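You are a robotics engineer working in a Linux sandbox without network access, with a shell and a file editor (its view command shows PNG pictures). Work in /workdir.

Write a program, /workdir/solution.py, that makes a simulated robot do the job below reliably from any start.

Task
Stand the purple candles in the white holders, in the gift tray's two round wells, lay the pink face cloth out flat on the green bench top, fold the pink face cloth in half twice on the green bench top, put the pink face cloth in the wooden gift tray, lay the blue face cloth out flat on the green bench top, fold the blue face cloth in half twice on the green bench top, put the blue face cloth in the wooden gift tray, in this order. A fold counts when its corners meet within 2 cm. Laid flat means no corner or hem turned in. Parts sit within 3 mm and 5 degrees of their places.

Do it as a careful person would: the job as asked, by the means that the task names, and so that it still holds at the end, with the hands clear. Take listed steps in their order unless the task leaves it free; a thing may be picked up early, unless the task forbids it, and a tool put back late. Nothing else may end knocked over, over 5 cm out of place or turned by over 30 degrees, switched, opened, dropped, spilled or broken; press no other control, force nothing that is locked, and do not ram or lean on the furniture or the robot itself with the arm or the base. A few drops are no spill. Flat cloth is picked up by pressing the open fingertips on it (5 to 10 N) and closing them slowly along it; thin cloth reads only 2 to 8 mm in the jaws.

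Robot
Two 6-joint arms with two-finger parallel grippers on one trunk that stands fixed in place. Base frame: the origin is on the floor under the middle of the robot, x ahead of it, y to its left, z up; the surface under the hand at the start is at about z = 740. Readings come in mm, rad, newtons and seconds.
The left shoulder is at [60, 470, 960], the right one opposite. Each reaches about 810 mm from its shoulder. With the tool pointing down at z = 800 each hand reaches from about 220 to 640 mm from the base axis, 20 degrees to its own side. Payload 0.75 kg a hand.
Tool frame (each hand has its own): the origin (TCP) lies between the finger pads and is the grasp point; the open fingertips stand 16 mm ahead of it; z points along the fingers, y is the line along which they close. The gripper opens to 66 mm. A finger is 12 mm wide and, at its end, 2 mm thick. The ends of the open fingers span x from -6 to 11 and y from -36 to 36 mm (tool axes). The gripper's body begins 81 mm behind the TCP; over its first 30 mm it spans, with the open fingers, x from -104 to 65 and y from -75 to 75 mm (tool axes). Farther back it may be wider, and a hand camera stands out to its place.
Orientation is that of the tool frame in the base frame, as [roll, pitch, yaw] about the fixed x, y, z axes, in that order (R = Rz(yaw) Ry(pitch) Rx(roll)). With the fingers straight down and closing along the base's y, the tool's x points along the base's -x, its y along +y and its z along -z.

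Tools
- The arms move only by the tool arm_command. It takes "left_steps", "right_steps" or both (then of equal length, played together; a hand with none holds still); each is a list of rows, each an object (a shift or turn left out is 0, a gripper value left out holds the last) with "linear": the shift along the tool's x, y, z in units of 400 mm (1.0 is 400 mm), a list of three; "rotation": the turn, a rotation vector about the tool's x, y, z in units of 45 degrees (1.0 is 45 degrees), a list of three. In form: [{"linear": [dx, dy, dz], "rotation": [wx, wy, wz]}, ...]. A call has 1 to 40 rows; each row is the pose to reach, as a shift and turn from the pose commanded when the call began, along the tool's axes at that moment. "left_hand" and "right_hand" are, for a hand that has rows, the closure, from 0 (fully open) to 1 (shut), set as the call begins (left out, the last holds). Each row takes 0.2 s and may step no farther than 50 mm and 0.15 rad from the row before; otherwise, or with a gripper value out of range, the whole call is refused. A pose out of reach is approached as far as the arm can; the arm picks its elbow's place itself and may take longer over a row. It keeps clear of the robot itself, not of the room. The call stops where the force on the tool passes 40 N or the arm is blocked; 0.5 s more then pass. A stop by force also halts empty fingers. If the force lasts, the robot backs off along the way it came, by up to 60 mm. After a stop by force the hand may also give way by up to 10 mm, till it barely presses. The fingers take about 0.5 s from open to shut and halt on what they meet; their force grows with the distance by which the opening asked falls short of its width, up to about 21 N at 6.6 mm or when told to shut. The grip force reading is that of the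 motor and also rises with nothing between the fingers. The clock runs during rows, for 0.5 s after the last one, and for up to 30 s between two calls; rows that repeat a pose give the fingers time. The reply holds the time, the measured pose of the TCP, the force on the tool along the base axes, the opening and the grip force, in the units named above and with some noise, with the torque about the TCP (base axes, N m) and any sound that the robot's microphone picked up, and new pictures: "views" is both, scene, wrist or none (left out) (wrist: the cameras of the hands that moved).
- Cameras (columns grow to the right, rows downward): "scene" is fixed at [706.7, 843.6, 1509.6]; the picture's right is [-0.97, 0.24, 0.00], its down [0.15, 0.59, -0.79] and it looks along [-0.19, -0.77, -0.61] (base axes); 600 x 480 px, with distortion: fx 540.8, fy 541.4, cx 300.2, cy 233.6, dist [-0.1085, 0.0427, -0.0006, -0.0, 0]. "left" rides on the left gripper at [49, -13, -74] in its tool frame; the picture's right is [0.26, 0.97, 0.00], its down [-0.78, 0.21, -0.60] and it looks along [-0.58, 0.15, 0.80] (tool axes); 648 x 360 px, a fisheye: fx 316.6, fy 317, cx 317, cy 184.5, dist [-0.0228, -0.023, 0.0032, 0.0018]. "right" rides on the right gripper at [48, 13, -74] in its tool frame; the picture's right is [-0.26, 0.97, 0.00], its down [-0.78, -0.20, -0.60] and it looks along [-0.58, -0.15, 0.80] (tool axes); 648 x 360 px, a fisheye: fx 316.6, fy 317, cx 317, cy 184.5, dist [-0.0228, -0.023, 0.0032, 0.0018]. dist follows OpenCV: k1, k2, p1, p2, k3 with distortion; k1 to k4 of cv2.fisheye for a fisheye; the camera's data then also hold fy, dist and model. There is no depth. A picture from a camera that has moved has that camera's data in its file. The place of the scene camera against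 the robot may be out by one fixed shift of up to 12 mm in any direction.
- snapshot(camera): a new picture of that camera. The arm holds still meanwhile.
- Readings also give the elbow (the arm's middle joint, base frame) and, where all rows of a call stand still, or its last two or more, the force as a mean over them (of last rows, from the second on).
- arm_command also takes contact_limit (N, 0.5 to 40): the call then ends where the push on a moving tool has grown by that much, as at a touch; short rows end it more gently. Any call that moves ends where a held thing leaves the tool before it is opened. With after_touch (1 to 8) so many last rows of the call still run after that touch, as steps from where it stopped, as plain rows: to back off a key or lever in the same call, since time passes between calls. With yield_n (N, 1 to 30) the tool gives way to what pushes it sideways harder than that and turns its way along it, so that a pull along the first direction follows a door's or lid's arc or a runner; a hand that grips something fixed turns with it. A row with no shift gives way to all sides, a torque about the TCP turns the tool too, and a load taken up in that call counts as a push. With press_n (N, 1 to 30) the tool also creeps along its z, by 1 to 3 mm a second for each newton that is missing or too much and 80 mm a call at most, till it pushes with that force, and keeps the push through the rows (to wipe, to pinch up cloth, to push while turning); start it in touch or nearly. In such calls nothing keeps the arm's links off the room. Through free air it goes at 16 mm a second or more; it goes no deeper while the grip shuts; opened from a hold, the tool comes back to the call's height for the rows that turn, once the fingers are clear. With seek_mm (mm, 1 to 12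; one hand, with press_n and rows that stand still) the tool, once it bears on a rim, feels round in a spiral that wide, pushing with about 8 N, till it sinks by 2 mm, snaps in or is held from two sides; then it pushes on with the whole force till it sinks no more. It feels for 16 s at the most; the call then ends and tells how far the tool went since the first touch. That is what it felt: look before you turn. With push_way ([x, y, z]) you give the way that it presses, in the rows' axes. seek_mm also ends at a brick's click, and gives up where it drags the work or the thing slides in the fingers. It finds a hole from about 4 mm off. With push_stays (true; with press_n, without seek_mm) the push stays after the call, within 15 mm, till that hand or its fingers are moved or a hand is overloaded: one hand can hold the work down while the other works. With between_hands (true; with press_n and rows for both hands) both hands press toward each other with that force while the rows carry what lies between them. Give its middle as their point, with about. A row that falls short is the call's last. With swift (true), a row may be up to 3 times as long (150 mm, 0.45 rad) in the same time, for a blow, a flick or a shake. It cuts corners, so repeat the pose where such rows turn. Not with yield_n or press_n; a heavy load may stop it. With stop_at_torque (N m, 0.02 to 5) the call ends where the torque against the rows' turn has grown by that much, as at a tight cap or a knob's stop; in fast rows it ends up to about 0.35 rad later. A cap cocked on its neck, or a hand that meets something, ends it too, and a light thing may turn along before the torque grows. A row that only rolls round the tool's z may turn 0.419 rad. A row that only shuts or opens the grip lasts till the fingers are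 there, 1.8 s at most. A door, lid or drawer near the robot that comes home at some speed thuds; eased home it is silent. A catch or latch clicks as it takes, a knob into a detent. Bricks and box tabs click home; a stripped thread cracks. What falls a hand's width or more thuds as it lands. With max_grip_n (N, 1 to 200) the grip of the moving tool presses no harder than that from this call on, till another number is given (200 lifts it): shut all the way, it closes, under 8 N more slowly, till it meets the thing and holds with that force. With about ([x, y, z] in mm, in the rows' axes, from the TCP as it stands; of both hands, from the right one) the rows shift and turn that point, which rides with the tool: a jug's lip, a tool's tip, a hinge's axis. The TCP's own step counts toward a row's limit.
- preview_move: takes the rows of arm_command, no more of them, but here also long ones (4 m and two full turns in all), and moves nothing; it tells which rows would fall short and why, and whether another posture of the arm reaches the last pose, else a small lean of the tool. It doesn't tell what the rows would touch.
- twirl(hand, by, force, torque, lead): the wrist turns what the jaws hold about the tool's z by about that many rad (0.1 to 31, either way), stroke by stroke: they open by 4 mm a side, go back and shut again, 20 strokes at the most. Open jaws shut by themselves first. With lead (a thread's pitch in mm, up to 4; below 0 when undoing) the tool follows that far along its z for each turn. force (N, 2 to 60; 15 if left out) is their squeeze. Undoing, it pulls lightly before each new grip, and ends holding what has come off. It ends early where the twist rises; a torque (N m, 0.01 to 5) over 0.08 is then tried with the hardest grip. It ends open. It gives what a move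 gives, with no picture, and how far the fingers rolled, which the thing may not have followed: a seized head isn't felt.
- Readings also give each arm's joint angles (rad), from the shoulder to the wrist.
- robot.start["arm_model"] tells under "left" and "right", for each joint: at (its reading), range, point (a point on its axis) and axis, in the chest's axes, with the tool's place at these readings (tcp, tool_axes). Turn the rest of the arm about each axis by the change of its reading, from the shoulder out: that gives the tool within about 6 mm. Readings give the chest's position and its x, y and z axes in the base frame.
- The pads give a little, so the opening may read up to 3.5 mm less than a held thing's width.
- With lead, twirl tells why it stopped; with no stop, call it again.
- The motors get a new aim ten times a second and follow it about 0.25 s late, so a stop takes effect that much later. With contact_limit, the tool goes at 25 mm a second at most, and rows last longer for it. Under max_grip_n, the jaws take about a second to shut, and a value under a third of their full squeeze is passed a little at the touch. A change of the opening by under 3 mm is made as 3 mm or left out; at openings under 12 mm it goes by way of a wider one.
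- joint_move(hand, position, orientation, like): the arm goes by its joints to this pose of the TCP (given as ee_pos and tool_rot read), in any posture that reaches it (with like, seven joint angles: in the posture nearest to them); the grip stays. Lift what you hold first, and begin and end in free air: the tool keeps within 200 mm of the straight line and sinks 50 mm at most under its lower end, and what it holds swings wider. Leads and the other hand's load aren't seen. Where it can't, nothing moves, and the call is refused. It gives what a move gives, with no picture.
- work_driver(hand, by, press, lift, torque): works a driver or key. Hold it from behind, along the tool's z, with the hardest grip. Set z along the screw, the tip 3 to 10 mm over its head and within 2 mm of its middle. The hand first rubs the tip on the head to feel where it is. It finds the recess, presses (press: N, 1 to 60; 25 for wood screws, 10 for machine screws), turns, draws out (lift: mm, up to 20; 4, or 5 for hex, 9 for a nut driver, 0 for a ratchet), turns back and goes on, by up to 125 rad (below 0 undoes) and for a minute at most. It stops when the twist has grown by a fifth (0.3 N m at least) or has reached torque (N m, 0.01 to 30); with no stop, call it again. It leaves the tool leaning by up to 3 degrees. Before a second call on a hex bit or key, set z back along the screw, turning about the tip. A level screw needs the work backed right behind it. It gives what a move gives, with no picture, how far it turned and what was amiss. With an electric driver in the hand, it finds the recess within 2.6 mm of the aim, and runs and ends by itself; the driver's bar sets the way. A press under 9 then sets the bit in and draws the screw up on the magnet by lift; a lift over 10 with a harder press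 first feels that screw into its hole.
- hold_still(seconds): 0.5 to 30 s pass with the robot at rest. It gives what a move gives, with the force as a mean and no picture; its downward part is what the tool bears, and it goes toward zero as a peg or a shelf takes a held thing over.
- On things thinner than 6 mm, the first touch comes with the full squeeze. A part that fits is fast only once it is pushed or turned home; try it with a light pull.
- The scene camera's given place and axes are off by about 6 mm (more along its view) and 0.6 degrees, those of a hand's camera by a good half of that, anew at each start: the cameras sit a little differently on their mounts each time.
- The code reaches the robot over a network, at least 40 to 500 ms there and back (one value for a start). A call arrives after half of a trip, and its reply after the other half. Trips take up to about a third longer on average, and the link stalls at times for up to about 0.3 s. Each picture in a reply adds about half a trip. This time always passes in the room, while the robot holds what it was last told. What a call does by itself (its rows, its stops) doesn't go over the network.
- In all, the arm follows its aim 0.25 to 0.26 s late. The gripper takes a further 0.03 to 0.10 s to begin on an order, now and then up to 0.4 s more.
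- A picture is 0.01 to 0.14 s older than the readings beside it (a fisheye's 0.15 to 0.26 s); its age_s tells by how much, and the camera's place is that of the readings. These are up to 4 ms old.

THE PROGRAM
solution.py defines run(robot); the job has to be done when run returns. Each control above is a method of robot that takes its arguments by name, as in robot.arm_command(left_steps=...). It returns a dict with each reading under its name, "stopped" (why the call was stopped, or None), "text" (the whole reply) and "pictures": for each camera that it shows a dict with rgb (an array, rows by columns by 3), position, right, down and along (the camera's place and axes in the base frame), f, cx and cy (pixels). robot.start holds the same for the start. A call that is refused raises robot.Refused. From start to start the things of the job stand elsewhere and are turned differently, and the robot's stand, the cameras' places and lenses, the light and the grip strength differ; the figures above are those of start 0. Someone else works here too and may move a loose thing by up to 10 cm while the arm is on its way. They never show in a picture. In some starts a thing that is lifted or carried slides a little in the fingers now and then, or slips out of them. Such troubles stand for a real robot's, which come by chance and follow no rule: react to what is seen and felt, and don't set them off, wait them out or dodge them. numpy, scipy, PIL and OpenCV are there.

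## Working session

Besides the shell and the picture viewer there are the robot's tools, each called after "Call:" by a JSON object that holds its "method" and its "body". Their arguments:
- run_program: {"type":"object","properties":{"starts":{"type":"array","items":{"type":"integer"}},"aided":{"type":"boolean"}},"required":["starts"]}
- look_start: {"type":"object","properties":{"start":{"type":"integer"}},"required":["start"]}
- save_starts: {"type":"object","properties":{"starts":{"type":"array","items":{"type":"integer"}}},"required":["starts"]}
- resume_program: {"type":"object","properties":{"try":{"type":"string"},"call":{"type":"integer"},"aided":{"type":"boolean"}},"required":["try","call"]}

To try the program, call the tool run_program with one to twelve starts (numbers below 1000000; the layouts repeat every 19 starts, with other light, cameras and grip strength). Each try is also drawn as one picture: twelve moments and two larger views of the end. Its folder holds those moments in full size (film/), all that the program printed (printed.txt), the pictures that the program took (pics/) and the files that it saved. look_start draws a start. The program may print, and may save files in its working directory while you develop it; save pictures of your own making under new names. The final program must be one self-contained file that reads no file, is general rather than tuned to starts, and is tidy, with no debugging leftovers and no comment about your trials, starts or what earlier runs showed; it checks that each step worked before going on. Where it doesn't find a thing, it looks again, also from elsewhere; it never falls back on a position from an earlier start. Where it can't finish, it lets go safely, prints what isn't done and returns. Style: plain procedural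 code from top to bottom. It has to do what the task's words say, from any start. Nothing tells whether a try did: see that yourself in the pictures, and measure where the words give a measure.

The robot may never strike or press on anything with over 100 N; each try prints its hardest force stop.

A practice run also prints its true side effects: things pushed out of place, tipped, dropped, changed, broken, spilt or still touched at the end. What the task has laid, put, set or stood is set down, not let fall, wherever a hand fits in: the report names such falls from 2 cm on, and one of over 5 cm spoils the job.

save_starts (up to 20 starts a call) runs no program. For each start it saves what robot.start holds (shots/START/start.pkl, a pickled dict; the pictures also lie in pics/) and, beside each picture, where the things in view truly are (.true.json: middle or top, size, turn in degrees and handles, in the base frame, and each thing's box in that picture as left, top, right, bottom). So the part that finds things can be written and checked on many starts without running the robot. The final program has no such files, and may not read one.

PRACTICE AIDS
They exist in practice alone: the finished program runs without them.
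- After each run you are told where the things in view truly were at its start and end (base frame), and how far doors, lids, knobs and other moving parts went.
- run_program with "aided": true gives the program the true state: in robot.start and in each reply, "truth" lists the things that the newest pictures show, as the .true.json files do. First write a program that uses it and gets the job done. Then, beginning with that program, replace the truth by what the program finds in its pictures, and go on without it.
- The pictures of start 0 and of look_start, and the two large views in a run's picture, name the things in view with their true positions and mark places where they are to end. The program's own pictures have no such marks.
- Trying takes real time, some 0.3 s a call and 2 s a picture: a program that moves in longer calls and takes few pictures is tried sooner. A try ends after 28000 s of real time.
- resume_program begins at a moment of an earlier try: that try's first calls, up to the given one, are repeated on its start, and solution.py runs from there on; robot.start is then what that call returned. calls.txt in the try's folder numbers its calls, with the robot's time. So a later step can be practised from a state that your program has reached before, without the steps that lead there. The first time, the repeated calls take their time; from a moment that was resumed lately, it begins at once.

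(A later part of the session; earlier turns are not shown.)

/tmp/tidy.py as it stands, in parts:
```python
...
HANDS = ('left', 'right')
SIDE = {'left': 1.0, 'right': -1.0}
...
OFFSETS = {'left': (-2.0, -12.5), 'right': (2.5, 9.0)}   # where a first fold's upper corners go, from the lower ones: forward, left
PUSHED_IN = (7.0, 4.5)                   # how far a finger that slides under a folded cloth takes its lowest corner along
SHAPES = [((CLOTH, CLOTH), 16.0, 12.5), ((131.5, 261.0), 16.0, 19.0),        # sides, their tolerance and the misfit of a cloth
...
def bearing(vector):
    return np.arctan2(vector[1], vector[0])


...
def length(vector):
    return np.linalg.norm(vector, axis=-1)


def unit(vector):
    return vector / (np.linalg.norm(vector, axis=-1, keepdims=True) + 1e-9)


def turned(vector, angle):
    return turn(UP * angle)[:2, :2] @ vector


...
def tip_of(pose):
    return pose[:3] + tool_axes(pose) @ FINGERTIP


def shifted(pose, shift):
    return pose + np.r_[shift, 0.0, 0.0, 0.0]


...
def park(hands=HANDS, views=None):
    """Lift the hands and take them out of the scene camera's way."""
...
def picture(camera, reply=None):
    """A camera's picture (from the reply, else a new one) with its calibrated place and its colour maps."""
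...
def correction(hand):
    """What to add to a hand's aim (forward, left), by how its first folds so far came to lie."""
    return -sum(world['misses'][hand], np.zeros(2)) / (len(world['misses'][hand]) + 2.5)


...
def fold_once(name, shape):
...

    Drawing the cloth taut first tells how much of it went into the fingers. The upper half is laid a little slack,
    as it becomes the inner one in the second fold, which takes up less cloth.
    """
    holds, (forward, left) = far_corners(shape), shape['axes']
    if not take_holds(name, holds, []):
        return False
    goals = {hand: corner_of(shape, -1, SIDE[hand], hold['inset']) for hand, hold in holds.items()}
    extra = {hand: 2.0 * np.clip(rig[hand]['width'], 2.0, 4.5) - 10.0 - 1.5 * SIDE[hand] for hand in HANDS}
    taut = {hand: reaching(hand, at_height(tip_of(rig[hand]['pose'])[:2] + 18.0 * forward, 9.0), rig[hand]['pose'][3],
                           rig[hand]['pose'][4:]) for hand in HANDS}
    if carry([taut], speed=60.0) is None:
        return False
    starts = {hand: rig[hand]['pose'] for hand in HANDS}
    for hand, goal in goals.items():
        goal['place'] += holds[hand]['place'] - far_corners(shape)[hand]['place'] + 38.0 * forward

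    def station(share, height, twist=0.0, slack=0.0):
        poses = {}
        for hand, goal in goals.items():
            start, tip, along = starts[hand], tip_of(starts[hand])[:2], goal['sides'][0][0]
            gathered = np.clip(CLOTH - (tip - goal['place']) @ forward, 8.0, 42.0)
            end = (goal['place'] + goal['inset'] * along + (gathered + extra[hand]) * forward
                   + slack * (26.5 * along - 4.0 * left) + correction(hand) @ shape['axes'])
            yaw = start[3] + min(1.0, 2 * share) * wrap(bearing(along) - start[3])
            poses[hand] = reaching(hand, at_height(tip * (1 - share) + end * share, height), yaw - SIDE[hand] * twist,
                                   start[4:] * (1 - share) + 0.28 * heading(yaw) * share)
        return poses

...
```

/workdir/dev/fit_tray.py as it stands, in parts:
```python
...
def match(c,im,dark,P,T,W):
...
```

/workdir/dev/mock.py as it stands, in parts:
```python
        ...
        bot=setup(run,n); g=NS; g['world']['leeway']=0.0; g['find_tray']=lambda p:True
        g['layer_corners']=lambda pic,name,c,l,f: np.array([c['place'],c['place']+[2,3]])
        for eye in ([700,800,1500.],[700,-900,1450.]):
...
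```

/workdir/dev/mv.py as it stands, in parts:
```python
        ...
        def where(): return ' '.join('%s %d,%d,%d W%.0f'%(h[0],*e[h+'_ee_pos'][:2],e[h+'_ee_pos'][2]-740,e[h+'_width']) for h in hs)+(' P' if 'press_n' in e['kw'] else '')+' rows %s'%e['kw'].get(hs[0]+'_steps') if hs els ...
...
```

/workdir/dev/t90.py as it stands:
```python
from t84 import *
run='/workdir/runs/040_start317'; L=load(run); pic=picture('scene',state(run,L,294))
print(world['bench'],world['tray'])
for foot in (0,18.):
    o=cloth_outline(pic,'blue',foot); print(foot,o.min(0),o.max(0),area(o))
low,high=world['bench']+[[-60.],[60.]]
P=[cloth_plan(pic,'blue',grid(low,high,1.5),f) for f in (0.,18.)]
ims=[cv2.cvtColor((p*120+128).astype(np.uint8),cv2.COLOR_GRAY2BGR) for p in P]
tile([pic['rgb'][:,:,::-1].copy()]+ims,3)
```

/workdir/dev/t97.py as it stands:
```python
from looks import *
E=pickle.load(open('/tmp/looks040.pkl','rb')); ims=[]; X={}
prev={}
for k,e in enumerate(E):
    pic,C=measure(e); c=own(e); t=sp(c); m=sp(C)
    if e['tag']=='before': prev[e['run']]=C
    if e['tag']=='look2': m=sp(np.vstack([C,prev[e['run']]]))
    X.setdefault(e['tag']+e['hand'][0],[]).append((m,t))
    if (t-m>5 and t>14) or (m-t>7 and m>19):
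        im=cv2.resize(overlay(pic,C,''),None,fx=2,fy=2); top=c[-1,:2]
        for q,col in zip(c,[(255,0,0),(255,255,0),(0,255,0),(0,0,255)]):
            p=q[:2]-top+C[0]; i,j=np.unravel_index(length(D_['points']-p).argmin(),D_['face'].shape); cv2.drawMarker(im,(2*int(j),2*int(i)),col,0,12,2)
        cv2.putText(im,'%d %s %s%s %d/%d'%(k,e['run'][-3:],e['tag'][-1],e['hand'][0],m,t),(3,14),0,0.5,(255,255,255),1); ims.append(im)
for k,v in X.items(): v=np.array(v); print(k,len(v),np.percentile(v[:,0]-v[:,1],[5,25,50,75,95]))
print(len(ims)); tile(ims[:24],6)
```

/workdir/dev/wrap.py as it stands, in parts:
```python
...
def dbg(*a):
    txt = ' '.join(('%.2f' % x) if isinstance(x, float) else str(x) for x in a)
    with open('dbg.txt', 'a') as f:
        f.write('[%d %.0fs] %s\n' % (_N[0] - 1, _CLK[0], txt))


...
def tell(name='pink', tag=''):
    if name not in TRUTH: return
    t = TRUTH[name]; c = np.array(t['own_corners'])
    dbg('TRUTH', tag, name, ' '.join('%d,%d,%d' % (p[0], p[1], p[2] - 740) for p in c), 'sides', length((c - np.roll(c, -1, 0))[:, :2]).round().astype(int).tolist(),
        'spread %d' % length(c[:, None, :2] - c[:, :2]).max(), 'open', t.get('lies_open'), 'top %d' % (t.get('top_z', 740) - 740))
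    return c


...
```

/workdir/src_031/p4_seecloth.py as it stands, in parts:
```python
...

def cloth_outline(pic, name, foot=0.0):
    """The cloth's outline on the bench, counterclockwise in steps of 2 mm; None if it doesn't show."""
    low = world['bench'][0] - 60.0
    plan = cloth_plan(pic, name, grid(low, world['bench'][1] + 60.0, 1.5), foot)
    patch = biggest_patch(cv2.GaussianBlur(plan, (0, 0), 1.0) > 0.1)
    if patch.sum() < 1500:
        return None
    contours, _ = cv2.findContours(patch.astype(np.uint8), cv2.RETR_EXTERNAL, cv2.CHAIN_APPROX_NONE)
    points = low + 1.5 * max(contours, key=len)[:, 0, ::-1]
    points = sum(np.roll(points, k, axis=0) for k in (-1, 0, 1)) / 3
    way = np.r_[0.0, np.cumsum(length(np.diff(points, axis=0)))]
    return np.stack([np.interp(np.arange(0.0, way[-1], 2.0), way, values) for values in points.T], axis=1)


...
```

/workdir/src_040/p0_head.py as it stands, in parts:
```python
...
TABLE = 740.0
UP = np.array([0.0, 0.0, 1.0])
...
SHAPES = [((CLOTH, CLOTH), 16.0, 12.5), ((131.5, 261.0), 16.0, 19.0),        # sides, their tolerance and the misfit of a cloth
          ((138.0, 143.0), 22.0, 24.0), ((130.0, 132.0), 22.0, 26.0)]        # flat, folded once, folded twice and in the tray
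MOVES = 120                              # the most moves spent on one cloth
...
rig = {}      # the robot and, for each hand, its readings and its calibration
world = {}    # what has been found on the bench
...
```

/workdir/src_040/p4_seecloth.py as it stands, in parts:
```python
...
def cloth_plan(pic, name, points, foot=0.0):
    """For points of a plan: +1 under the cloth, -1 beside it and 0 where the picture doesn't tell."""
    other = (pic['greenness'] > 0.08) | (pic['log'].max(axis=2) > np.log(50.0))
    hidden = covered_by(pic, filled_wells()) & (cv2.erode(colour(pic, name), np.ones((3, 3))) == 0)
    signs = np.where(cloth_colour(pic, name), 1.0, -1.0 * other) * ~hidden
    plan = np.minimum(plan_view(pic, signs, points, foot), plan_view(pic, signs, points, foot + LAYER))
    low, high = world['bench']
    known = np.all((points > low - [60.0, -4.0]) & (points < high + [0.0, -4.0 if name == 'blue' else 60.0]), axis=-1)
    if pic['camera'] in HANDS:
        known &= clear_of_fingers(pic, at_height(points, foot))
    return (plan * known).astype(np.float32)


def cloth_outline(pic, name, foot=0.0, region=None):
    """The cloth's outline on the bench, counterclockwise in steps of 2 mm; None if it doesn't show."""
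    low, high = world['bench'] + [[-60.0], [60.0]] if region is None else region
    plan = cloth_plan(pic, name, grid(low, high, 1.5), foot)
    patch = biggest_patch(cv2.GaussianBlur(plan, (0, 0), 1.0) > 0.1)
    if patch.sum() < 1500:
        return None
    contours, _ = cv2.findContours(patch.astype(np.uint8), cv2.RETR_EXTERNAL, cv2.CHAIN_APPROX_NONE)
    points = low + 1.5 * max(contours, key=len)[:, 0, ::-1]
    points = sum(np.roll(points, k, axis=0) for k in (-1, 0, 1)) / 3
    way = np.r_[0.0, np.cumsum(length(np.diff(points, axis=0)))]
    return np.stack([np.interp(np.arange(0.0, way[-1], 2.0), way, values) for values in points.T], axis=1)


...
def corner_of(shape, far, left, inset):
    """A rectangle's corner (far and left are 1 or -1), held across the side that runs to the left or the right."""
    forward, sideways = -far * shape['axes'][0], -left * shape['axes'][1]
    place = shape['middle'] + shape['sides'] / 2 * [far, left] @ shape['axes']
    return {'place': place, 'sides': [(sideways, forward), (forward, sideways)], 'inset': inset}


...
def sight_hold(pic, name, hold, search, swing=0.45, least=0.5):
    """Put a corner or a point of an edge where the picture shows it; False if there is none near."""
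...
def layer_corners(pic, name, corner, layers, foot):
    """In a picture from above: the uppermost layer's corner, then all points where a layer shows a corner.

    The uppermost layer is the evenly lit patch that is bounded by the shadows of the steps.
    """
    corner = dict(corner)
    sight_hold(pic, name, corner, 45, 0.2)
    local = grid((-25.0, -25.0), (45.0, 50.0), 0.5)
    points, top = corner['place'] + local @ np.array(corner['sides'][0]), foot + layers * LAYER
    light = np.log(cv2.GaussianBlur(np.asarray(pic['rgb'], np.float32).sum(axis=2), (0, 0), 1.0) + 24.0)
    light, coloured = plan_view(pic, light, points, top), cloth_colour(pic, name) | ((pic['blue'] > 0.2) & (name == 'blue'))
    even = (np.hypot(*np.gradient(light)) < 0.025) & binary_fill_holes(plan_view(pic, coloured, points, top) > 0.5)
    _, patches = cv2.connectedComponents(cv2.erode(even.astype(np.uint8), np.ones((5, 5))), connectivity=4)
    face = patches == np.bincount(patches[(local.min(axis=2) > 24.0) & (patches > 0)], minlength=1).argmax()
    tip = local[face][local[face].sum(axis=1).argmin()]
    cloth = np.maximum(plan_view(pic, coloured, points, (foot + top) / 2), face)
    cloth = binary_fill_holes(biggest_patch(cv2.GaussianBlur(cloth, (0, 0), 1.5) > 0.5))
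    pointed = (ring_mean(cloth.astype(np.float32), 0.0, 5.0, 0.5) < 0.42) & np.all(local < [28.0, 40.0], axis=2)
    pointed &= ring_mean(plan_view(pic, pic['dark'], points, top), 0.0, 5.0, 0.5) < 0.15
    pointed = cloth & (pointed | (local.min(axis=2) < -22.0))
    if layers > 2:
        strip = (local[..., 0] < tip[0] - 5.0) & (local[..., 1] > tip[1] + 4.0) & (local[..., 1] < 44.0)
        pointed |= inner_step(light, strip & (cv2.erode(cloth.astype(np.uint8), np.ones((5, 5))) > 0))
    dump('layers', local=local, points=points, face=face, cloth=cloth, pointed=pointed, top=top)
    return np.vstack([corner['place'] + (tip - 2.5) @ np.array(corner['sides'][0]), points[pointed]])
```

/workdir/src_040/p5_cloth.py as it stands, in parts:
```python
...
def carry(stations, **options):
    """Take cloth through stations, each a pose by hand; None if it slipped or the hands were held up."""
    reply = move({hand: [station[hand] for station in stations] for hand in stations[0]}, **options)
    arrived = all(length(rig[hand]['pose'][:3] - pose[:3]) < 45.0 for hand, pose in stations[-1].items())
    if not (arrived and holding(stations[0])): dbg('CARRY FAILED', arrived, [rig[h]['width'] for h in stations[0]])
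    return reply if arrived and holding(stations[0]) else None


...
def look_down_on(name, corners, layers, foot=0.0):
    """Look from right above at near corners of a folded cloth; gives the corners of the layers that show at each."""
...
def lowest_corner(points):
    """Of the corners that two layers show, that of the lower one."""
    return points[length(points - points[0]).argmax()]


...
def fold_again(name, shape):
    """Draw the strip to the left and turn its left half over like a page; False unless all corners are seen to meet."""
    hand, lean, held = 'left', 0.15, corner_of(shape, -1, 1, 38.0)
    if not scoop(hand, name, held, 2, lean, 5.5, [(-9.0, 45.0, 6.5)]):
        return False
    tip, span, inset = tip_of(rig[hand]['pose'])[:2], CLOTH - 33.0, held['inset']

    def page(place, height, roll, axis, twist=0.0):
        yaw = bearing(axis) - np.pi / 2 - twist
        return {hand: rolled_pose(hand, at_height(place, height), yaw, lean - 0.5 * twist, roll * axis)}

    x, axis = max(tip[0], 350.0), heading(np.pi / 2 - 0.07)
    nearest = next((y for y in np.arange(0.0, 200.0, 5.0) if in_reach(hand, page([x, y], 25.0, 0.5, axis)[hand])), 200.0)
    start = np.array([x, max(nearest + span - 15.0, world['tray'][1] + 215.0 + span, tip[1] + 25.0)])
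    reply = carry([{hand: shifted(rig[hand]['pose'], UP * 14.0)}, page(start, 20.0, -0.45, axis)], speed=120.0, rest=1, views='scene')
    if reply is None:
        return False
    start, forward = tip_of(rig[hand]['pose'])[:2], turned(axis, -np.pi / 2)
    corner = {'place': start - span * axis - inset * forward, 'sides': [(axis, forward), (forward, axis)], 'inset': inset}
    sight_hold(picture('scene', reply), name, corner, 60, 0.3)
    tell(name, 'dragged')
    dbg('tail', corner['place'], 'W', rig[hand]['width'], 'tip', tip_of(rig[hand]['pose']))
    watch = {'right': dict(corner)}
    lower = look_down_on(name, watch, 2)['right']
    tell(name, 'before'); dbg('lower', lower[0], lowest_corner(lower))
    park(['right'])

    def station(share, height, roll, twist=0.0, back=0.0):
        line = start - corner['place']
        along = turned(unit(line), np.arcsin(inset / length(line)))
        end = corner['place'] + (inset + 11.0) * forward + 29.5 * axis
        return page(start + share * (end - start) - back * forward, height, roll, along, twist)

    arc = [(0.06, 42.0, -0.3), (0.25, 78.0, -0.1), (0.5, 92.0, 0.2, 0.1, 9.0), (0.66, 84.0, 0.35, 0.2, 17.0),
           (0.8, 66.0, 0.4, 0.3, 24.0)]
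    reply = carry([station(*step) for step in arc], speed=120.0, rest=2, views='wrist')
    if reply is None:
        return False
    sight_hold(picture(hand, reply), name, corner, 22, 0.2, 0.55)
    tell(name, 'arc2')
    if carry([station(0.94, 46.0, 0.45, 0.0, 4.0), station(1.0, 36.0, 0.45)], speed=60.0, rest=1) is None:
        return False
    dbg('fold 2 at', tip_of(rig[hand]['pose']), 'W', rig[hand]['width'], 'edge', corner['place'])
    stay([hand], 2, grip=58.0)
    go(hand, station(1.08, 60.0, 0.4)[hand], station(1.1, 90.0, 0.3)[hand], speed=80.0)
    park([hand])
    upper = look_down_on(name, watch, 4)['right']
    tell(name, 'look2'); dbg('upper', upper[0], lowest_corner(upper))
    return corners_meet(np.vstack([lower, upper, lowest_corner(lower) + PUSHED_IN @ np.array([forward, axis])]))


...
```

```bash
cd /workdir; python3 - <<'EOF'
def sub(p,a,b):
    s=open(p).read(); assert s.count(a)==1,(p,a,s.count(a)); open(p,'w').write(s.replace(a,b))
p='src/p4_seecloth.py'
sub(p,"""    low, high = world['bench']
    known = np.all((points > low - [60.0, -4.0]) & (points < high + [0.0, -4.0 if name == 'blue' else 60.0]), axis=-1)
""","""    (low, high), eye = world['bench'], pic['position']
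    behind = points + (points - eye[:2]) * foot / (eye[2] - TABLE - foot)
    known = np.all((behind > low - [60.0, -4.0]) & (behind < high + [0.0, -4.0 if name == 'blue' else 60.0]), axis=-1)
""")
sub(p,"def cloth_outline(pic, name, foot=0.0, region=None):","def cloth_outline(pic, name, foot=0.0):")
sub(p,"low, high = world['bench'] + [[-60.0], [60.0]] if region is None else region","low, high = world['bench'] + [[-60.0], [60.0]]")
sub(p,"""    corner = dict(corner)
    sight_hold(pic, name, corner, 45, 0.2)""","""    sight_hold(pic, name, corner, 45, 0.2)""")
sub(p,"""    pointed = cloth & (pointed | (local.min(axis=2) < -22.0))
""","""    pointed = cloth & (pointed | (local.min(axis=2) < -22.0))
    pointed.flat[np.where(cloth, local.sum(axis=2), np.inf).argmin()] = True
""")
p='src/p0_head.py'
sub(p,"((138.0, 143.0), 22.0, 24.0), ((130.0, 132.0), 22.0, 26.0)]","((136.0, 142.0), 16.0, 22.0), ((129.0, 135.0), 17.0, 24.0)]")
p='src/p5_cloth.py'
sub(p,"""    hand, lean, held = 'left', 0.15, corner_of(shape, -1, 1, 38.0)""","""    hand, lean, held = 'left', 0.15, corner_of(shape, -1, 1, 38.0)""")
sub(p,"""    reply = carry([{hand: shifted(rig[hand]['pose'], UP * 14.0)}, page(start, 20.0, -0.45, axis)], speed=120.0, rest=1, views='scene')
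    if reply is None:
        return False
    start, forward = tip_of(rig[hand]['pose'])[:2], turned(axis, -np.pi / 2)
    corner = {'place': start - span * axis - inset * forward, 'sides': [(axis, forward), (forward, axis)], 'inset': inset}
    sight_hold(picture('scene', reply), name, corner, 60, 0.3)
    tell(name, 'dragged')
    dbg('tail', corner['place'], 'W', rig[hand]['width'], 'tip', tip_of(rig[hand]['pose']))
    watch = {'right': dict(corner)}
    lower = look_down_on(name, watch, 2)['right']
    tell(name, 'before'); dbg('lower', lower[0], lowest_corner(lower))
    park(['right'])

    def station(share, height, roll, twist=0.0, back=0.0):
        line = start - corner['place']
        along = turned(unit(line), np.arcsin(inset / length(line)))
        end = corner['place'] + (inset + 11.0) * forward + 29.5 * axis
        return page(start + share * (end - start) - back * forward, height, roll, along, twist)
""","""    if not carry([{hand: shifted(rig[hand]['pose'], UP * 14.0)}, page(start, 20.0, -0.45, axis)], speed=120.0, rest=1):
        return False
    start = tip_of(rig[hand]['pose'])[:2]

    def tail_at(place):
        along = turned(unit(start - place), np.arcsin(min(1.0, inset / length(start - place))))
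        forward = turned(along, -np.pi / 2)
        return {'place': place, 'sides': [(along, forward), (forward, along)], 'inset': inset}

    watched = tail_at(start - span * axis - (inset + 19.0) * turned(axis, -np.pi / 2))
    dbg('tail', watched['place'], 'W', rig[hand]['width'], 'tip', tip_of(rig[hand]['pose']))
    lower = look_down_on(name, {'right': watched}, 2)['right']
    tell(name, 'before'); dbg('lower', lower[0], lowest_corner(lower))
    park(['right'])
    watched, corner = tail_at(watched['place']), tail_at(watched['place'])
    along, forward = corner['sides'][0]

    def station(share, height, roll, twist=0.0, back=0.0):
        end = corner['place'] + (inset + 4.5) * forward + 38.5 * along
        return page(start + share * (end - start) - back * forward, height, roll, along, twist)
""")
sub(p,"sight_hold(picture(hand, reply), name, corner, 22, 0.2, 0.55)","sight_hold(picture(hand, reply), name, corner, 18, 0.2, 0.55)")
sub(p,"upper = look_down_on(name, watch, 4)['right']","upper = look_down_on(name, {'right': watched}, 4)['right']")
sub(p,"PUSHED_IN @ np.array([forward, axis])","PUSHED_IN @ np.array([forward, along])")
EOF
sed -n '/^def fold_once/,/^def fold_again/p' src/p5_cloth.py | head -5; grep -h "calibrated\|STOPPED" runs/040_start31[0458]/dbg.txt | grep -v "as much" | cut -c1-170; cd dev; python3 mv.py 040 | tail -30
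```

```text
def fold_once(name, shape):
    """Bring the far corners onto the near ones with both hands; False unless they are then seen to meet.

    Drawing the cloth taut first tells how much of it went into the fingers. The upper half is laid a little slack,
    as it becomes the inner one in the second fold, which takes up less cloth.
[7 20s] calibrated [-0.4 -0.2  0.  -0.   1.2  0.4 -0.7] [ 1.2  0.9 -0. ] [-0.4 -0.   0.   0.3  0.9 -1.  -2.6] [-1.8 -1.1 -0.2  5.6 10.5  0. ] cost 6.8
[217 479s] STOPPED stopped in row 1 (right hand): the force on the tool passed its limit at 40 N (the readings are from after the
[505 1262s] STOPPED stopped in row 3 (right hand): the force on the tool passed its limit at 40 N (the readings are from after the
[7 18s] calibrated [ 0.9 -0.  -0.  -0.  -3.   1.  -1.2] [ 1.9 -1.8  0. ] [ 0.1  0.   0.   0.1 -0.6 -0.1  2.4] [-0.2  0.1  0.6  3.3  1.2 -0. ] cost 8.0
[388 878s] STOPPED stopped in row 1 (right hand): the force on the tool passed its limit at 40 N (the readings are from after the
[575 1359s] STOPPED stopped in row 3 (right hand): the force on the tool passed its limit at 40 N (the readings are from after the
[7 19s] calibrated [ 0.2 -0.2 -0.   0.  -0.  -3.   2.7] [-9.4  2.4 -0.2] [ 1.5  0.3 -0.  -0.2 -4.6  0.9 -1.2] [ 2.1  3.7 -0.3 -6.9 -5.7  0. ] cost 22.3
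[159 310s] STOPPED stopped in row 4 (left hand): the held thing left the tool; the commanded pose is now the measured one
[373 850s] STOPPED stopped in row 1 (right hand): the force on the tool passed its limit at 40 N (the readings are from after the
[7 20s] calibrated [ 0.7 -0.1  0.  -0.1 -2.   1.3  1.1] [ 2.1 -0.2 -0.1] [-0.2 -0.3  0.   0.4  0.4 -0.5 -2.2] [  1.   -1.7   0.  -11.    8.8  -0. ] cost 10.4
[264 644s] STOPPED stopped in row 1 (right hand): the force on the tool passed its limit at 40 N (the readings are from after the
[276 684s] STOPPED stopped in row 5 (right hand): the held thing left the tool; the commanded pose is now the measured one
[326 830s] STOPPED stopped in row 1 (left hand): the force on the tool passed its limit at 40 N (the readings are from after the 
[671 1817s] STOPPED stopped in row 1 (left hand): the force on the tool passed its limit at 45 N (the readings are from after the 
[690 1864s] STOPPED stopped in row 1 (left hand): the force on the tool passed its limit at 40 N (the readings are from after the 
tart308 135 FORCE row 1 (right hand): t l 310,147,22 W5 r 457,14,19 W26 P rows 4
tart310 217 FORCE row 1 (right hand): t r 326,48,20 W9 P rows 4
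tart310 505 FORCE row 3 (right hand): t r 327,64,22 W21 P rows 3
tart314 388 FORCE row 1 (right hand): t r 338,49,19 W11 P rows 4
tart314 575 FORCE row 3 (right hand): t r 342,46,21 W20 P rows 3
tart315 373 FORCE row 1 (right hand): t r 360,35,27 W11 P rows 4
tart318 264 FORCE row 1 (right hand): t r 319,57,14 W7 P rows 4
tart318 274 ('tray', 0) [0. 2. 0.] tilt 0 r 564,-374,22 W6 P rows 7
tart318 276 ('holder', 0) [0. 2. 0.] tilt 0 r 561,-374,178 W0 rows 20
tart318 326 FORCE row 1 (left hand): th l 290,85,21 W3 r 287,-128,20 W3 P rows 4
tart318 671 FORCE row 1 (left hand): th l 356,310,18 W32 P rows 4
tart318 690 FORCE row 1 (left hand): th l 293,149,21 W26 r 278,-67,17 W4 P rows 4
```

```bash
cd /workdir; python3 - <<'EOF'
def sub(p,a,b):
    s=open(p).read(); assert s.count(a)==1,(p,a,s.count(a)); open(p,'w').write(s.replace(a,b))
p='src/p5_cloth.py'
sub(p,"""    extra = {hand: 2.0 * np.clip(rig[hand]['width'], 2.0, 4.5) - 10.0 - 1.5 * SIDE[hand] for hand in HANDS}
""","""    creep = CREEP @ np.array([shape['middle'][1] + 10.0, bearing(forward)])
    extra = {hand: correction(hand) + [4.0 * np.clip(rig[hand]['width'], 2.0, 4.5) - 17.4 - 1.5 * SIDE[hand], creep]
             for hand in HANDS}
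""")
sub(p,"""            end = (goal['place'] + goal['inset'] * along + (gathered + extra[hand]) * forward
                   + slack * (26.5 * along - 4.0 * left) + correction(hand) @ shape['axes'])
""","""            end = (goal['place'] + goal['inset'] * along + gathered * forward + extra[hand] @ shape['axes']
                   + slack * (26.5 * along - 4.0 * left))
""")
sub(p,"""    for hand, goal in goals.items():
        sight_hold(picture(hand, reply), name, goal, 26, 0.2, 0.7)
""","""    expected = [goal['place'] for goal in goals.values()]
    for hand, goal in goals.items():
        sight_hold(picture(hand, reply), name, goal, 26, 0.2, 0.7)
    lag = np.subtract(expected, [goal['place'] for goal in goals.values()]).mean(axis=0) @ forward
    for hand in HANDS:
        extra[hand][0] -= np.clip(lag - 1.0, -6.0, 6.0)   # corners that lag behind were not drawn quite taut
""")
p='src/p0_head.py'
sub(p,"""PUSHED_IN = ""","""CREEP = (0.047, 34.0)                    # an upper half creeps to the right, with the cloth's y and with its yaw
PUSHED_IN = """)
EOF
./build.sh /dev/null; cd dev; sed -i "s/lambda pic,name,c,l,f: np.array/lambda pic,name,c,l,f: np.array/" mock.py; python3 mock.py 2>&1 | tail -14; python3 t90.py; python3 t97.py; cd ..; python3 dev/strip.py /tmp/tidy.py; awk 'length>120{print FILENAME": "FNR": "length": "$0}' /tmp/tidy.py | cut -d: -f2-
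```

```text
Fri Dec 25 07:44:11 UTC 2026
     lean 0.15
     lean -0.05
-34 [True, np.True_, True, np.True_] [302.  37.] 30 43 43
     lean 0.15
     lean -0.05
-2 [True, np.True_, True, np.True_] [302.  37.] 31 43 43
4 9 15 20 26 26      lean 0.15
     lean -0.05
61 [True, np.True_, True, np.True_] [302.  37.] 30 42 42
     lean 0.15
     lean -0.05
101 [True, np.True_, True, np.True_] [302.  37.] 31 42 42
4 9 15 20 26 26 [[ 252.22 -428.25]
 [ 952.22  421.75]] [ 494.31 -290.69    0.  ]
0 [ 396.22 -342.75] [ 525.22 -206.25] 16402.265364300692
18.0 [ 396.22 -357.75] [ 522.22 -224.4 ] 15499.725559737533
look1l 83 [-1.76  0.3   2.02  4.13  5.52]
look1r 83 [-0.31  1.11  2.04  3.16  4.64]
beforer 54 [-0.76  0.81  2.13  3.27  6.68]
look2r 54 [-1.88  0.56  2.23  3.29  7.45]
look3r 27 [-2.14  0.4   1.12  1.89  2.44]
10
1742 lines; over 120: 34 over 130: 4 max 135
 22: 125: ARM_DOUBT = np.array([0.016, 0.008, 0.001, 0.01, 0.05, 0.03, 0.05, 5.0, 3.0, 1.5])   # how far joints and shoulder may be off
 36: 128: PARTS = {'holder': {'radius': 24.3, 'height': 48.0, 'grip': 25.0, 'rim': 24.0, 'floor': 5.0},    # rim and floor: the heights of
 37: 127:          'candle': {'radius': 19.3, 'height': 62.0, 'grip': 21.0, 'rim': 53.0, 'floor': 10.0}}   # the hollow that it goes into
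 45: 132: OFFSETS = {'left': (-2.0, -12.5), 'right': (2.5, 9.0)}   # where a first fold's upper corners go, from the lower ones: forward, left
 47: 122: PUSHED_IN = (7.0, 4.5)                   # how far a finger that slides under a folded cloth takes its lowest corner along
 48: 127: SHAPES = [((CLOTH, CLOTH), 16.0, 12.5), ((131.5, 261.0), 16.0, 19.0),        # sides, their tolerance and the misfit of a cloth
 49: 126:           ((136.0, 142.0), 16.0, 22.0), ((129.0, 135.0), 17.0, 24.0)]        # flat, folded once, folded twice and in the tray
 242: 123:         if 'measured' in (reply['stopped'] or '') or length(rotation_vector(arm['sent_axes'].T @ arm['read_axes'])) > 0.12:
 481: 130:         pixels = project(pic, pivot + np.einsum('tij,spj->tspi', turn(trials[:, :3]), probes - pivot) + trials[:, None, None, 3:])
 501: 127:     mask = dict(pic, log=cv2.GaussianBlur(colour(pic, 'green'), (0, 0), 1.0)[..., None] * np.ones(3), dark=pic['dark'] & False)
 688: 126:         motion, count = align_tray(picture(hand, reply), rig[hand]['pose'][:3], np.array([0.06, 0.06, 0.08, 12.0, 12.0, 5.0]))
 966: 128:     """Let go of the part; unless it is then seen in its place, set it upright by gripping it crosswise. False if it is gone."""
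 971: 131:         pose = pose_at(hand, from_tray(np.r_[well, PARTS[kind]['floor'] + PARTS[kind]['height'] - 14.0]), world['tray'][2] + swing)
 1018: 121:     faded = (red < -0.02) & (blue > 0.1) if name == 'blue' else (red > 0.03) & (blue > -0.04) & (blue < 0.14 + 0.3 * red)
 1063: 123:     """An edge's direction and the direction into the cloth, for an edge that runs with (1) or against (-1) the outline."""
 1097: 127:     """The outline as a rectangle: its middle, its axis nearest to forward, its sides along and across that, and its misfit."""
 1151: 126:     rises = ((np.roll(light, -3, axis=1) - np.roll(light, 3, axis=1)) * strip).sum(axis=0) / np.maximum(strip.sum(axis=0), 10)
 1166: 124:     light, coloured = plan_view(pic, light, points, top), cloth_colour(pic, name) | ((pic['blue'] > 0.2) & (name == 'blue'))
 1226: 121:     """Bring the hands, turned as in poses, over their holds and correct these; gives the hands that don't see theirs."""
 1230: 121:         view = backed(shifted(pose, at_height(holds[hand]['place'] + past * heading(pose[3]), 0.0) - tip_of(pose)), back)
 1290: 122:     """Close in on holds by the hands' cameras and pinch them; False, with the places noted as doubtful, if that fails."""
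 1324: 125:         go(hand, shifted(pose, UP * np.clip(lowest, -5.0, 5.0)), speed=25.0, grip=opening, rest=1, **pressing([hand], force))
 1347: 134:     lifted = [raised(hand, 190.0 if pose[1] > start - 100.0 else 340.0), reaching(hand, at_height([385.0, start + 60.0], 375.0), 0.0)]
 1358: 130:     lean = next(lean for lean in np.arange(0.25 if height > 100.0 else 0.15, 1.5, 0.05) if 2 * hand_extent(lean) + 20.0 < spacing)
 1364: 123:     """Let the cloth hang between both hands and lay it down toward the robot; gives the doubts about the places let go."""
 1378: 123:         stations.append({hand: shifted(poses[hand], SIDE[hand] * unit(line) * (gap - length(line)) / 2) for hand in HANDS})
 1426: 122:     options.sort(key=lambda option: -option[0] - 0.01 * unit(option[1]['left']['place'] - option[1]['right']['place'])[1])
 1428: 130:     corners.sort(key=lambda corner: -corner['merit'] * (1.0 + 0.3 * unit(corner['place'] - outline.mean(axis=0)) @ toward_camera))
 1449: 124:         aside = [reaching('left', at_height([640.0, world['bench'][1, 1] - 90.0], height), 0.0) for height in (120.0, 35.0)]
 1474: 122:     """Whether corners lie as close as a fold needs them; the layers' thickness makes them look a little farther apart."""
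 1556: 121:     nearest = next((y for y in np.arange(0.0, 200.0, 5.0) if in_reach(hand, page([x, y], 25.0, 0.5, axis)[hand])), 200.0)
 1689: 135:         if folds == 0 and not (fumbles < 3 and has_shape(shape, 0) and shape['axes'][0, 0] > 0.96 and pinch_poses(far_corners(shape))):
 1706: 126:         scores = part_scores(pic, 'candle', grid(place - 36.0, place + 37.0, 2.0), 2.0, PARTS['candle']['floor'] + 40.0, 22.0)
 1726: 121:     to_do = ['standing the candles in their holders in the wells', 'flattening, folding and packing the pink face cloth',
```

```bash
cd /workdir; python3 - <<'EOF'
import glob,re
for run in sorted(glob.glob('runs/03[789]_start*')+glob.glob('runs/040_start*')):
    out=''
    for l in open(run+'/dbg.txt'):
        m=re.match(r'\[(\d+) (\d+)s\] (.*)',l)
        if not m: continue
        n,t,x=m.groups()
        if x.startswith('CANDLES'): out+=' done %s'%t; break
        if x.startswith('stand'): out+=' '+x.split()[1][0]+x.split()[3][0].upper()
        elif 'left the tool' in x: out+='[SLIP %s]'%n
        elif x.startswith('STRAIGHTEN'): out+='[STR %s]'%n
        elif x.startswith('in '): out+='i'
        elif x.startswith('SOUND'): out+='[%s]'%x[7:60]
        elif x.startswith('GAVE'): out+=' GAVEUP'
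    print(run[5:],out)
EOF
```

```text
037_start21  hL hRii hL hRi cL cRi cL cL cRi done 225
037_start22  hL hRi hR hRiii cRi cL cRi done 222
037_start23  hL hRi hL hRii cRi cL cL cRi done 259
037_start24  hRi hRi cL cRi cL cRi done 221
037_start25  hRi hRi cR cR cRii cR cRi done 229
037_start26  hRii hR hRii cRi cL cRi done 218
037_start27  hL hRi hL hRi cR cRi cL cRi done 230
037_start28  hRi hL hRi cL cR cRii cL cRi done 250
037_start29  hRi hL hRii cL cRi cR cRi done 232
037_start30  hRiiii hR hR hR hR[SLIP 114] hR hR hR
037_start31  hRi hRi cRi cR cRii done 194
037_start33  hRi hL hRi cRi cR cRi done 175
038_start25  hRi hRi cR cRi cR cRi done 196
038_start30  hRi hR hRi cL cRi cL cRi done 206
038_start32  hR hR hRi hRi cL cRi cL cRi done 268
038_start34  hRii hL hRi cRi cL[SLIP 84] cL cRi done 207
038_start35  hRi hL hRi cL cRi cL cRi done 183
038_start36  hRi hL hRi cL cRi cR cRi done 203
038_start37  hRi hRi cL cRi cR cRi done 189
038_start38  hRi hRi cRi cL cRi done 190
038_start39  hRi hL hRi cRi cRi done 153
038_start40  hRi hL hRi cL cL cRi cL cRiiii done 238
038_start42  hL hRi hR hRii cRi cL cRi done 221
038_start50  hRi hRi cRi cR cRi done 149
039_start200  hR hRi hL hRi cL cRi cR cRi done 218
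039_start201  hRi hR hRi cL cRi cL cRi done 218
039_start202  hRii hRi cRi cR cRi done 177
039_start203  hRi hRi cL cRi cL cRi done 208
039_start204  hRi hL hRi hRi cRi cR cRii done 236
039_start205  hRi hL hRi cRi cL cRi done 211
039_start206  hR hL hRi hR hRi cL cRi cL cRiii done 264
039_start207  hRi hL hRi cL cR cL cRi cR cR cRiii cR cR cR cRi done 449
039_start208  hRi hRi cL cRi cR cRi done 170
039_start209  hRi hRi cRi cL cRiiii cRiiii cRiiii cRiiii cRiiii cRiiii GAVEUP
039_start210  hR hL hRii hR hRi cRi cRiiii cRiii done 287
039_start211  hRi hL hRi cL cL cRi cL cRiiii cRi done 314
040_start307  hL hR hL hRi hR hRi cRi cL cRi done 242
040_start308  hL hRi hR hRi cRi cL cRi done 216
040_start309  hRi hRi cL cRi cL cRi done 184
040_start310  hR hRi hR hRi cR cRi cR cRi done 216
040_start311  hRi hR hRi cRi cL cRi done 175
040_start312  hL hRi hL hRi cRi cL cRi done 205
040_start313  hRi hL hRi cL cR cL cRiiii cRi cL cRi done 317
040_start314  hRi hL hRi cL cRi cR cRi done 202
040_start315  hRi hR hRii cL cRi cL cRi done 211
040_start316  hRi hRii cRi cR cRi done 168
040_start317  hRi hRi cL cRi cL cRi done 185
040_start318  hRi hL hRi cRi cR cRi done 195
```

```bash
cd /workdir; cat > dev/t99.py <<'EOF'
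"""spreading moves: state before, plan, outcome"""
import sys,glob,re,numpy as np,collections
nums=lambda s:[float(a) for a in re.findall(r'-?\d+\.?\d*',s)]
def moves(R):
  out=[]
  for run in sorted(glob.glob('/workdir/runs/%s_start*'%R)):
    cur=None; lst=[]
    for l in open(run+'/dbg.txt'):
        m=re.match(r'\[(\d+) (\d+)s\] (.*)',l)
        if not m: continue
        n,t,x=m.groups()
        if x.startswith('TRUTH folds'):
            v=nums(x.split('sides')[0])[1:]; cur={'run':run,'s':run[-3:],'n':int(n),'t':int(t),'C':np.array(v).reshape(4,3),'open':float(x.split('open')[1].split()[0]),'top':nums(x)[-1],'kind':'','W':[],'name':x.split()[3],'lines':[]}; lst.append(cur)
        if cur is None: continue
        cur['lines'].append(x)
        if x.startswith('SHAPE'): v=nums(x); cur.update(folds=v[0],sides=v[1:3],misfit=v[3],area=v[4],mid=v[5:7],ok='True' in x)
        if x.startswith('PLAN'): cur['kind']='2' if "'left'" in x and "'right'" in x else '1'; cur['merit']=nums(x)[0]; cur['insets']=re.findall(r'\]\), (\d+)\.0',x)
        if x.startswith('VARIANTS'): cur['kind']='F'
        if x.startswith('NOT SIGHTED'): cur['kind']+='?'
        if x.startswith('NO POSES'): cur['kind']+='p'
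        if x.startswith('CARRY FAILED'): cur['kind']+='!'
        if x.startswith('pinched'): cur['W'].append(nums(x)[-1])
    for a,b in zip(lst,lst[1:]): a['next']=b
    out+=lst
  return out
if __name__=='__main__':
    M=moves('040'); T=collections.Counter(); N=collections.Counter()
    for m in M:
        if 'next' in m: k=m['kind'] or 'f%s'%m.get('folds'); T[k]+=m['next']['t']-m['t']; N[k]+=1
    print({k:(N[k],T[k],round(T[k]/N[k])) for k in N})
    for m in M:
        if m['kind']=='2' and 'next' in m and m['area']>0.8 and 'area' in m['next']:
            x=m['next']; print(m['s'],m['n'],m['name'][0],'%.2f mf %2d'%(m['area'],m['misfit']),m['sides'],m['ok'],'open %.2f'%m['open'],m['insets'],m['W'],'-> %.2f mf %2d'%(x['area'],x['misfit']),x['sides'],'open %.2f'%x['open'],x['kind'])
EOF
python3 dev/t99.py | cut -c1-200 | head -120
```

```text
{'1': (162, 4666, 29), '2': (243, 6748, 28), 'F': (83, 2508, 30), 'f1.0': (54, 2478, 46), 'f2.0': (30, 1145, 38), 'fNone': (24, 496, 21), '2p': (9, 94, 10), '2?': (20, 170, 8), '1!': (2, 47, 24), '1p'
307 165 p 0.91 mf 29 [246.4, 256.3] False open 0.91 ['17', '0'] [4.1, 2.6] -> 0.96 mf 11 [254.8, 257.1] open 0.97 F
307 525 b 0.86 mf 60 [258.2, 247.6] False open 0.82 ['17', '17'] [3.2, 2.6] -> 1.02 mf  7 [261.3, 260.9] open 1.00 F
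308 149 p 0.92 mf 42 [252.5, 257.4] False open 0.93 ['17', '17'] [4.2, 3.6] -> 1.00 mf  6 [259.0, 256.8] open 1.00 F
309 453 p 0.94 mf 30 [257.9, 253.9] False open 0.93 ['17', '17'] [2.6, 3.5] -> 0.98 mf 12 [257.4, 256.0] open 0.97 F
309 530 b 0.99 mf 38 [259.4, 261.9] False open 0.97 ['17', '17'] [3.8, 4.0] -> 1.03 mf  7 [262.3, 262.3] open 1.00 F
309 767 b 0.92 mf 19 [258.9, 250.8] False open 0.90 ['0', '17'] [3.4, 4.5] -> 1.01 mf 13 [257.6, 266.5] open 0.99 2
309 778 b 1.01 mf 13 [257.6, 266.5] False open 0.99 ['17', '17'] [3.5, 3.4] -> 1.03 mf  8 [260.4, 263.4] open 1.00 F
309 1010 b 0.92 mf 70 [260.7, 259.2] False open 0.90 ['17', '17'] [3.2, 2.6] -> 1.02 mf  9 [260.8, 262.9] open 1.00 F
310 169 p 0.91 mf 19 [245.5, 257.3] False open 0.92 ['17', '17'] [4.8, 3.9] -> 1.02 mf  8 [260.7, 261.1] open 1.00 F
310 402 b 1.02 mf 14 [259.7, 263.3] False open 1.00 ['17', '0'] [3.9, 4.1] -> 0.93 mf 17 [233.9, 264.6] open 0.91 2
310 413 b 0.93 mf 17 [233.9, 264.6] False open 0.91 ['17', '0'] [5.4, 4.9] -> 1.01 mf  8 [258.7, 262.3] open 1.00 F
310 554 b 0.90 mf 32 [255.5, 249.9] False open 0.91 ['17', '17'] [4.8, 3.7] -> 1.00 mf 11 [261.3, 258.0] open 0.98 F
310 764 b 0.87 mf 64 [247.0, 260.3] False open 0.86 ['17', '17'] [3.6, 3.1] -> 0.99 mf 11 [259.7, 257.7] open 0.98 F
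310 865 b 0.86 mf 13 [218.7, 262.0] False open 0.83 ['17', '17'] [3.6, 4.1] -> 1.02 mf  5 [260.0, 261.2] open 1.00 F
310 1046 b 0.81 mf 84 [255.7, 246.4] False open 0.78 ['0', '17'] [2.7, 5.3] -> 0.83 mf 81 [255.9, 253.4] open 0.80 2!
310 1092 b 0.99 mf 27 [257.7, 263.1] False open 0.95 ['17', '17'] [3.7, 2.7] -> 1.00 mf  7 [257.8, 260.0] open 1.00 F
311 308 p 0.97 mf 13 [258.8, 253.2] False open 0.97 ['17', '17'] [3.6, 2.9] -> 1.02 mf  7 [261.0, 259.5] open 1.00 F
312 147 p 0.93 mf 30 [252.5, 253.3] False open 0.97 ['17', '17'] [3.7, 3.7] -> 0.99 mf  6 [258.0, 256.2] open 1.00 F
312 317 b 0.81 mf 23 [221.7, 254.9] False open 0.79 ['17', '17'] [4.1, 3.7] -> 1.02 mf  8 [261.2, 258.9] open 1.00 F
313 226 p 0.86 mf 17 [229.0, 258.0] False open 0.86 ['17', '17'] [3.0, 2.7] -> 1.01 mf  6 [258.0, 261.3] open 1.00 F
313 637 b 0.97 mf 16 [258.2, 257.0] False open 0.95 ['17', '17'] [2.4, 3.5] -> 1.01 mf 10 [256.5, 263.2] open 1.00 F
314 162 p 0.81 mf  8 [258.5, 209.6] False open 0.81 ['17', '17'] [4.6, 4.3] -> 0.79 mf 17 [255.0, 210.5] open 0.77 2
314 427 b 0.98 mf 15 [258.0, 259.2] False open 0.97 ['17', '17'] [4.3, 3.6] -> 1.00 mf  9 [258.9, 260.1] open 1.00 F
316 187 p 0.82 mf 63 [252.3, 249.2] False open 0.77 ['17', '0'] [2.8, 2.8] -> 0.99 mf  9 [260.3, 256.5] open 1.00 F
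316 384 p 0.99 mf 14 [257.9, 258.1] False open 1.00 ['17', '0'] [3.7, 3.9] -> 1.00 mf 10 [258.4, 261.1] open 1.00 F
317 132 p 0.81 mf 32 [256.1, 226.5] False open 0.81 ['17', '17'] [4.1, 2.6] -> 1.00 mf  6 [259.3, 258.5] open 0.99 F
318 205 p 0.86 mf 29 [259.8, 226.5] False open 0.82 ['17', '17'] [3.6, 4.0] -> 0.82 mf 18 [254.7, 219.0] open 0.79 2
318 216 p 0.82 mf 18 [254.7, 219.0] False open 0.79 ['17', '17'] [3.6, 7.3] -> 0.99 mf 11 [256.7, 259.6] open 0.99 F
318 321 p 0.90 mf 42 [248.1, 254.1] False open 0.88 ['17', '17'] [3.0, 2.6] -> 1.01 mf  7 [261.1, 258.0] open 1.00 F
318 685 p 0.96 mf 53 [258.9, 257.3] False open 0.96 ['17', '17'] [26.4, 3.6] -> 0.95 mf 50 [254.6, 259.8] open 0.95 2
318 693 p 0.95 mf 50 [254.6, 259.8] False open 0.95 ['0', '17'] [3.0, 3.3] -> 1.02 mf  6 [260.4, 260.6] open 1.00 F
318 953 p 0.81 mf 47 [254.6, 237.6] False open 0.82 ['17', '17'] [2.6, 4.0] -> 1.01 mf  8 [258.7, 259.6] open 1.00 F
```

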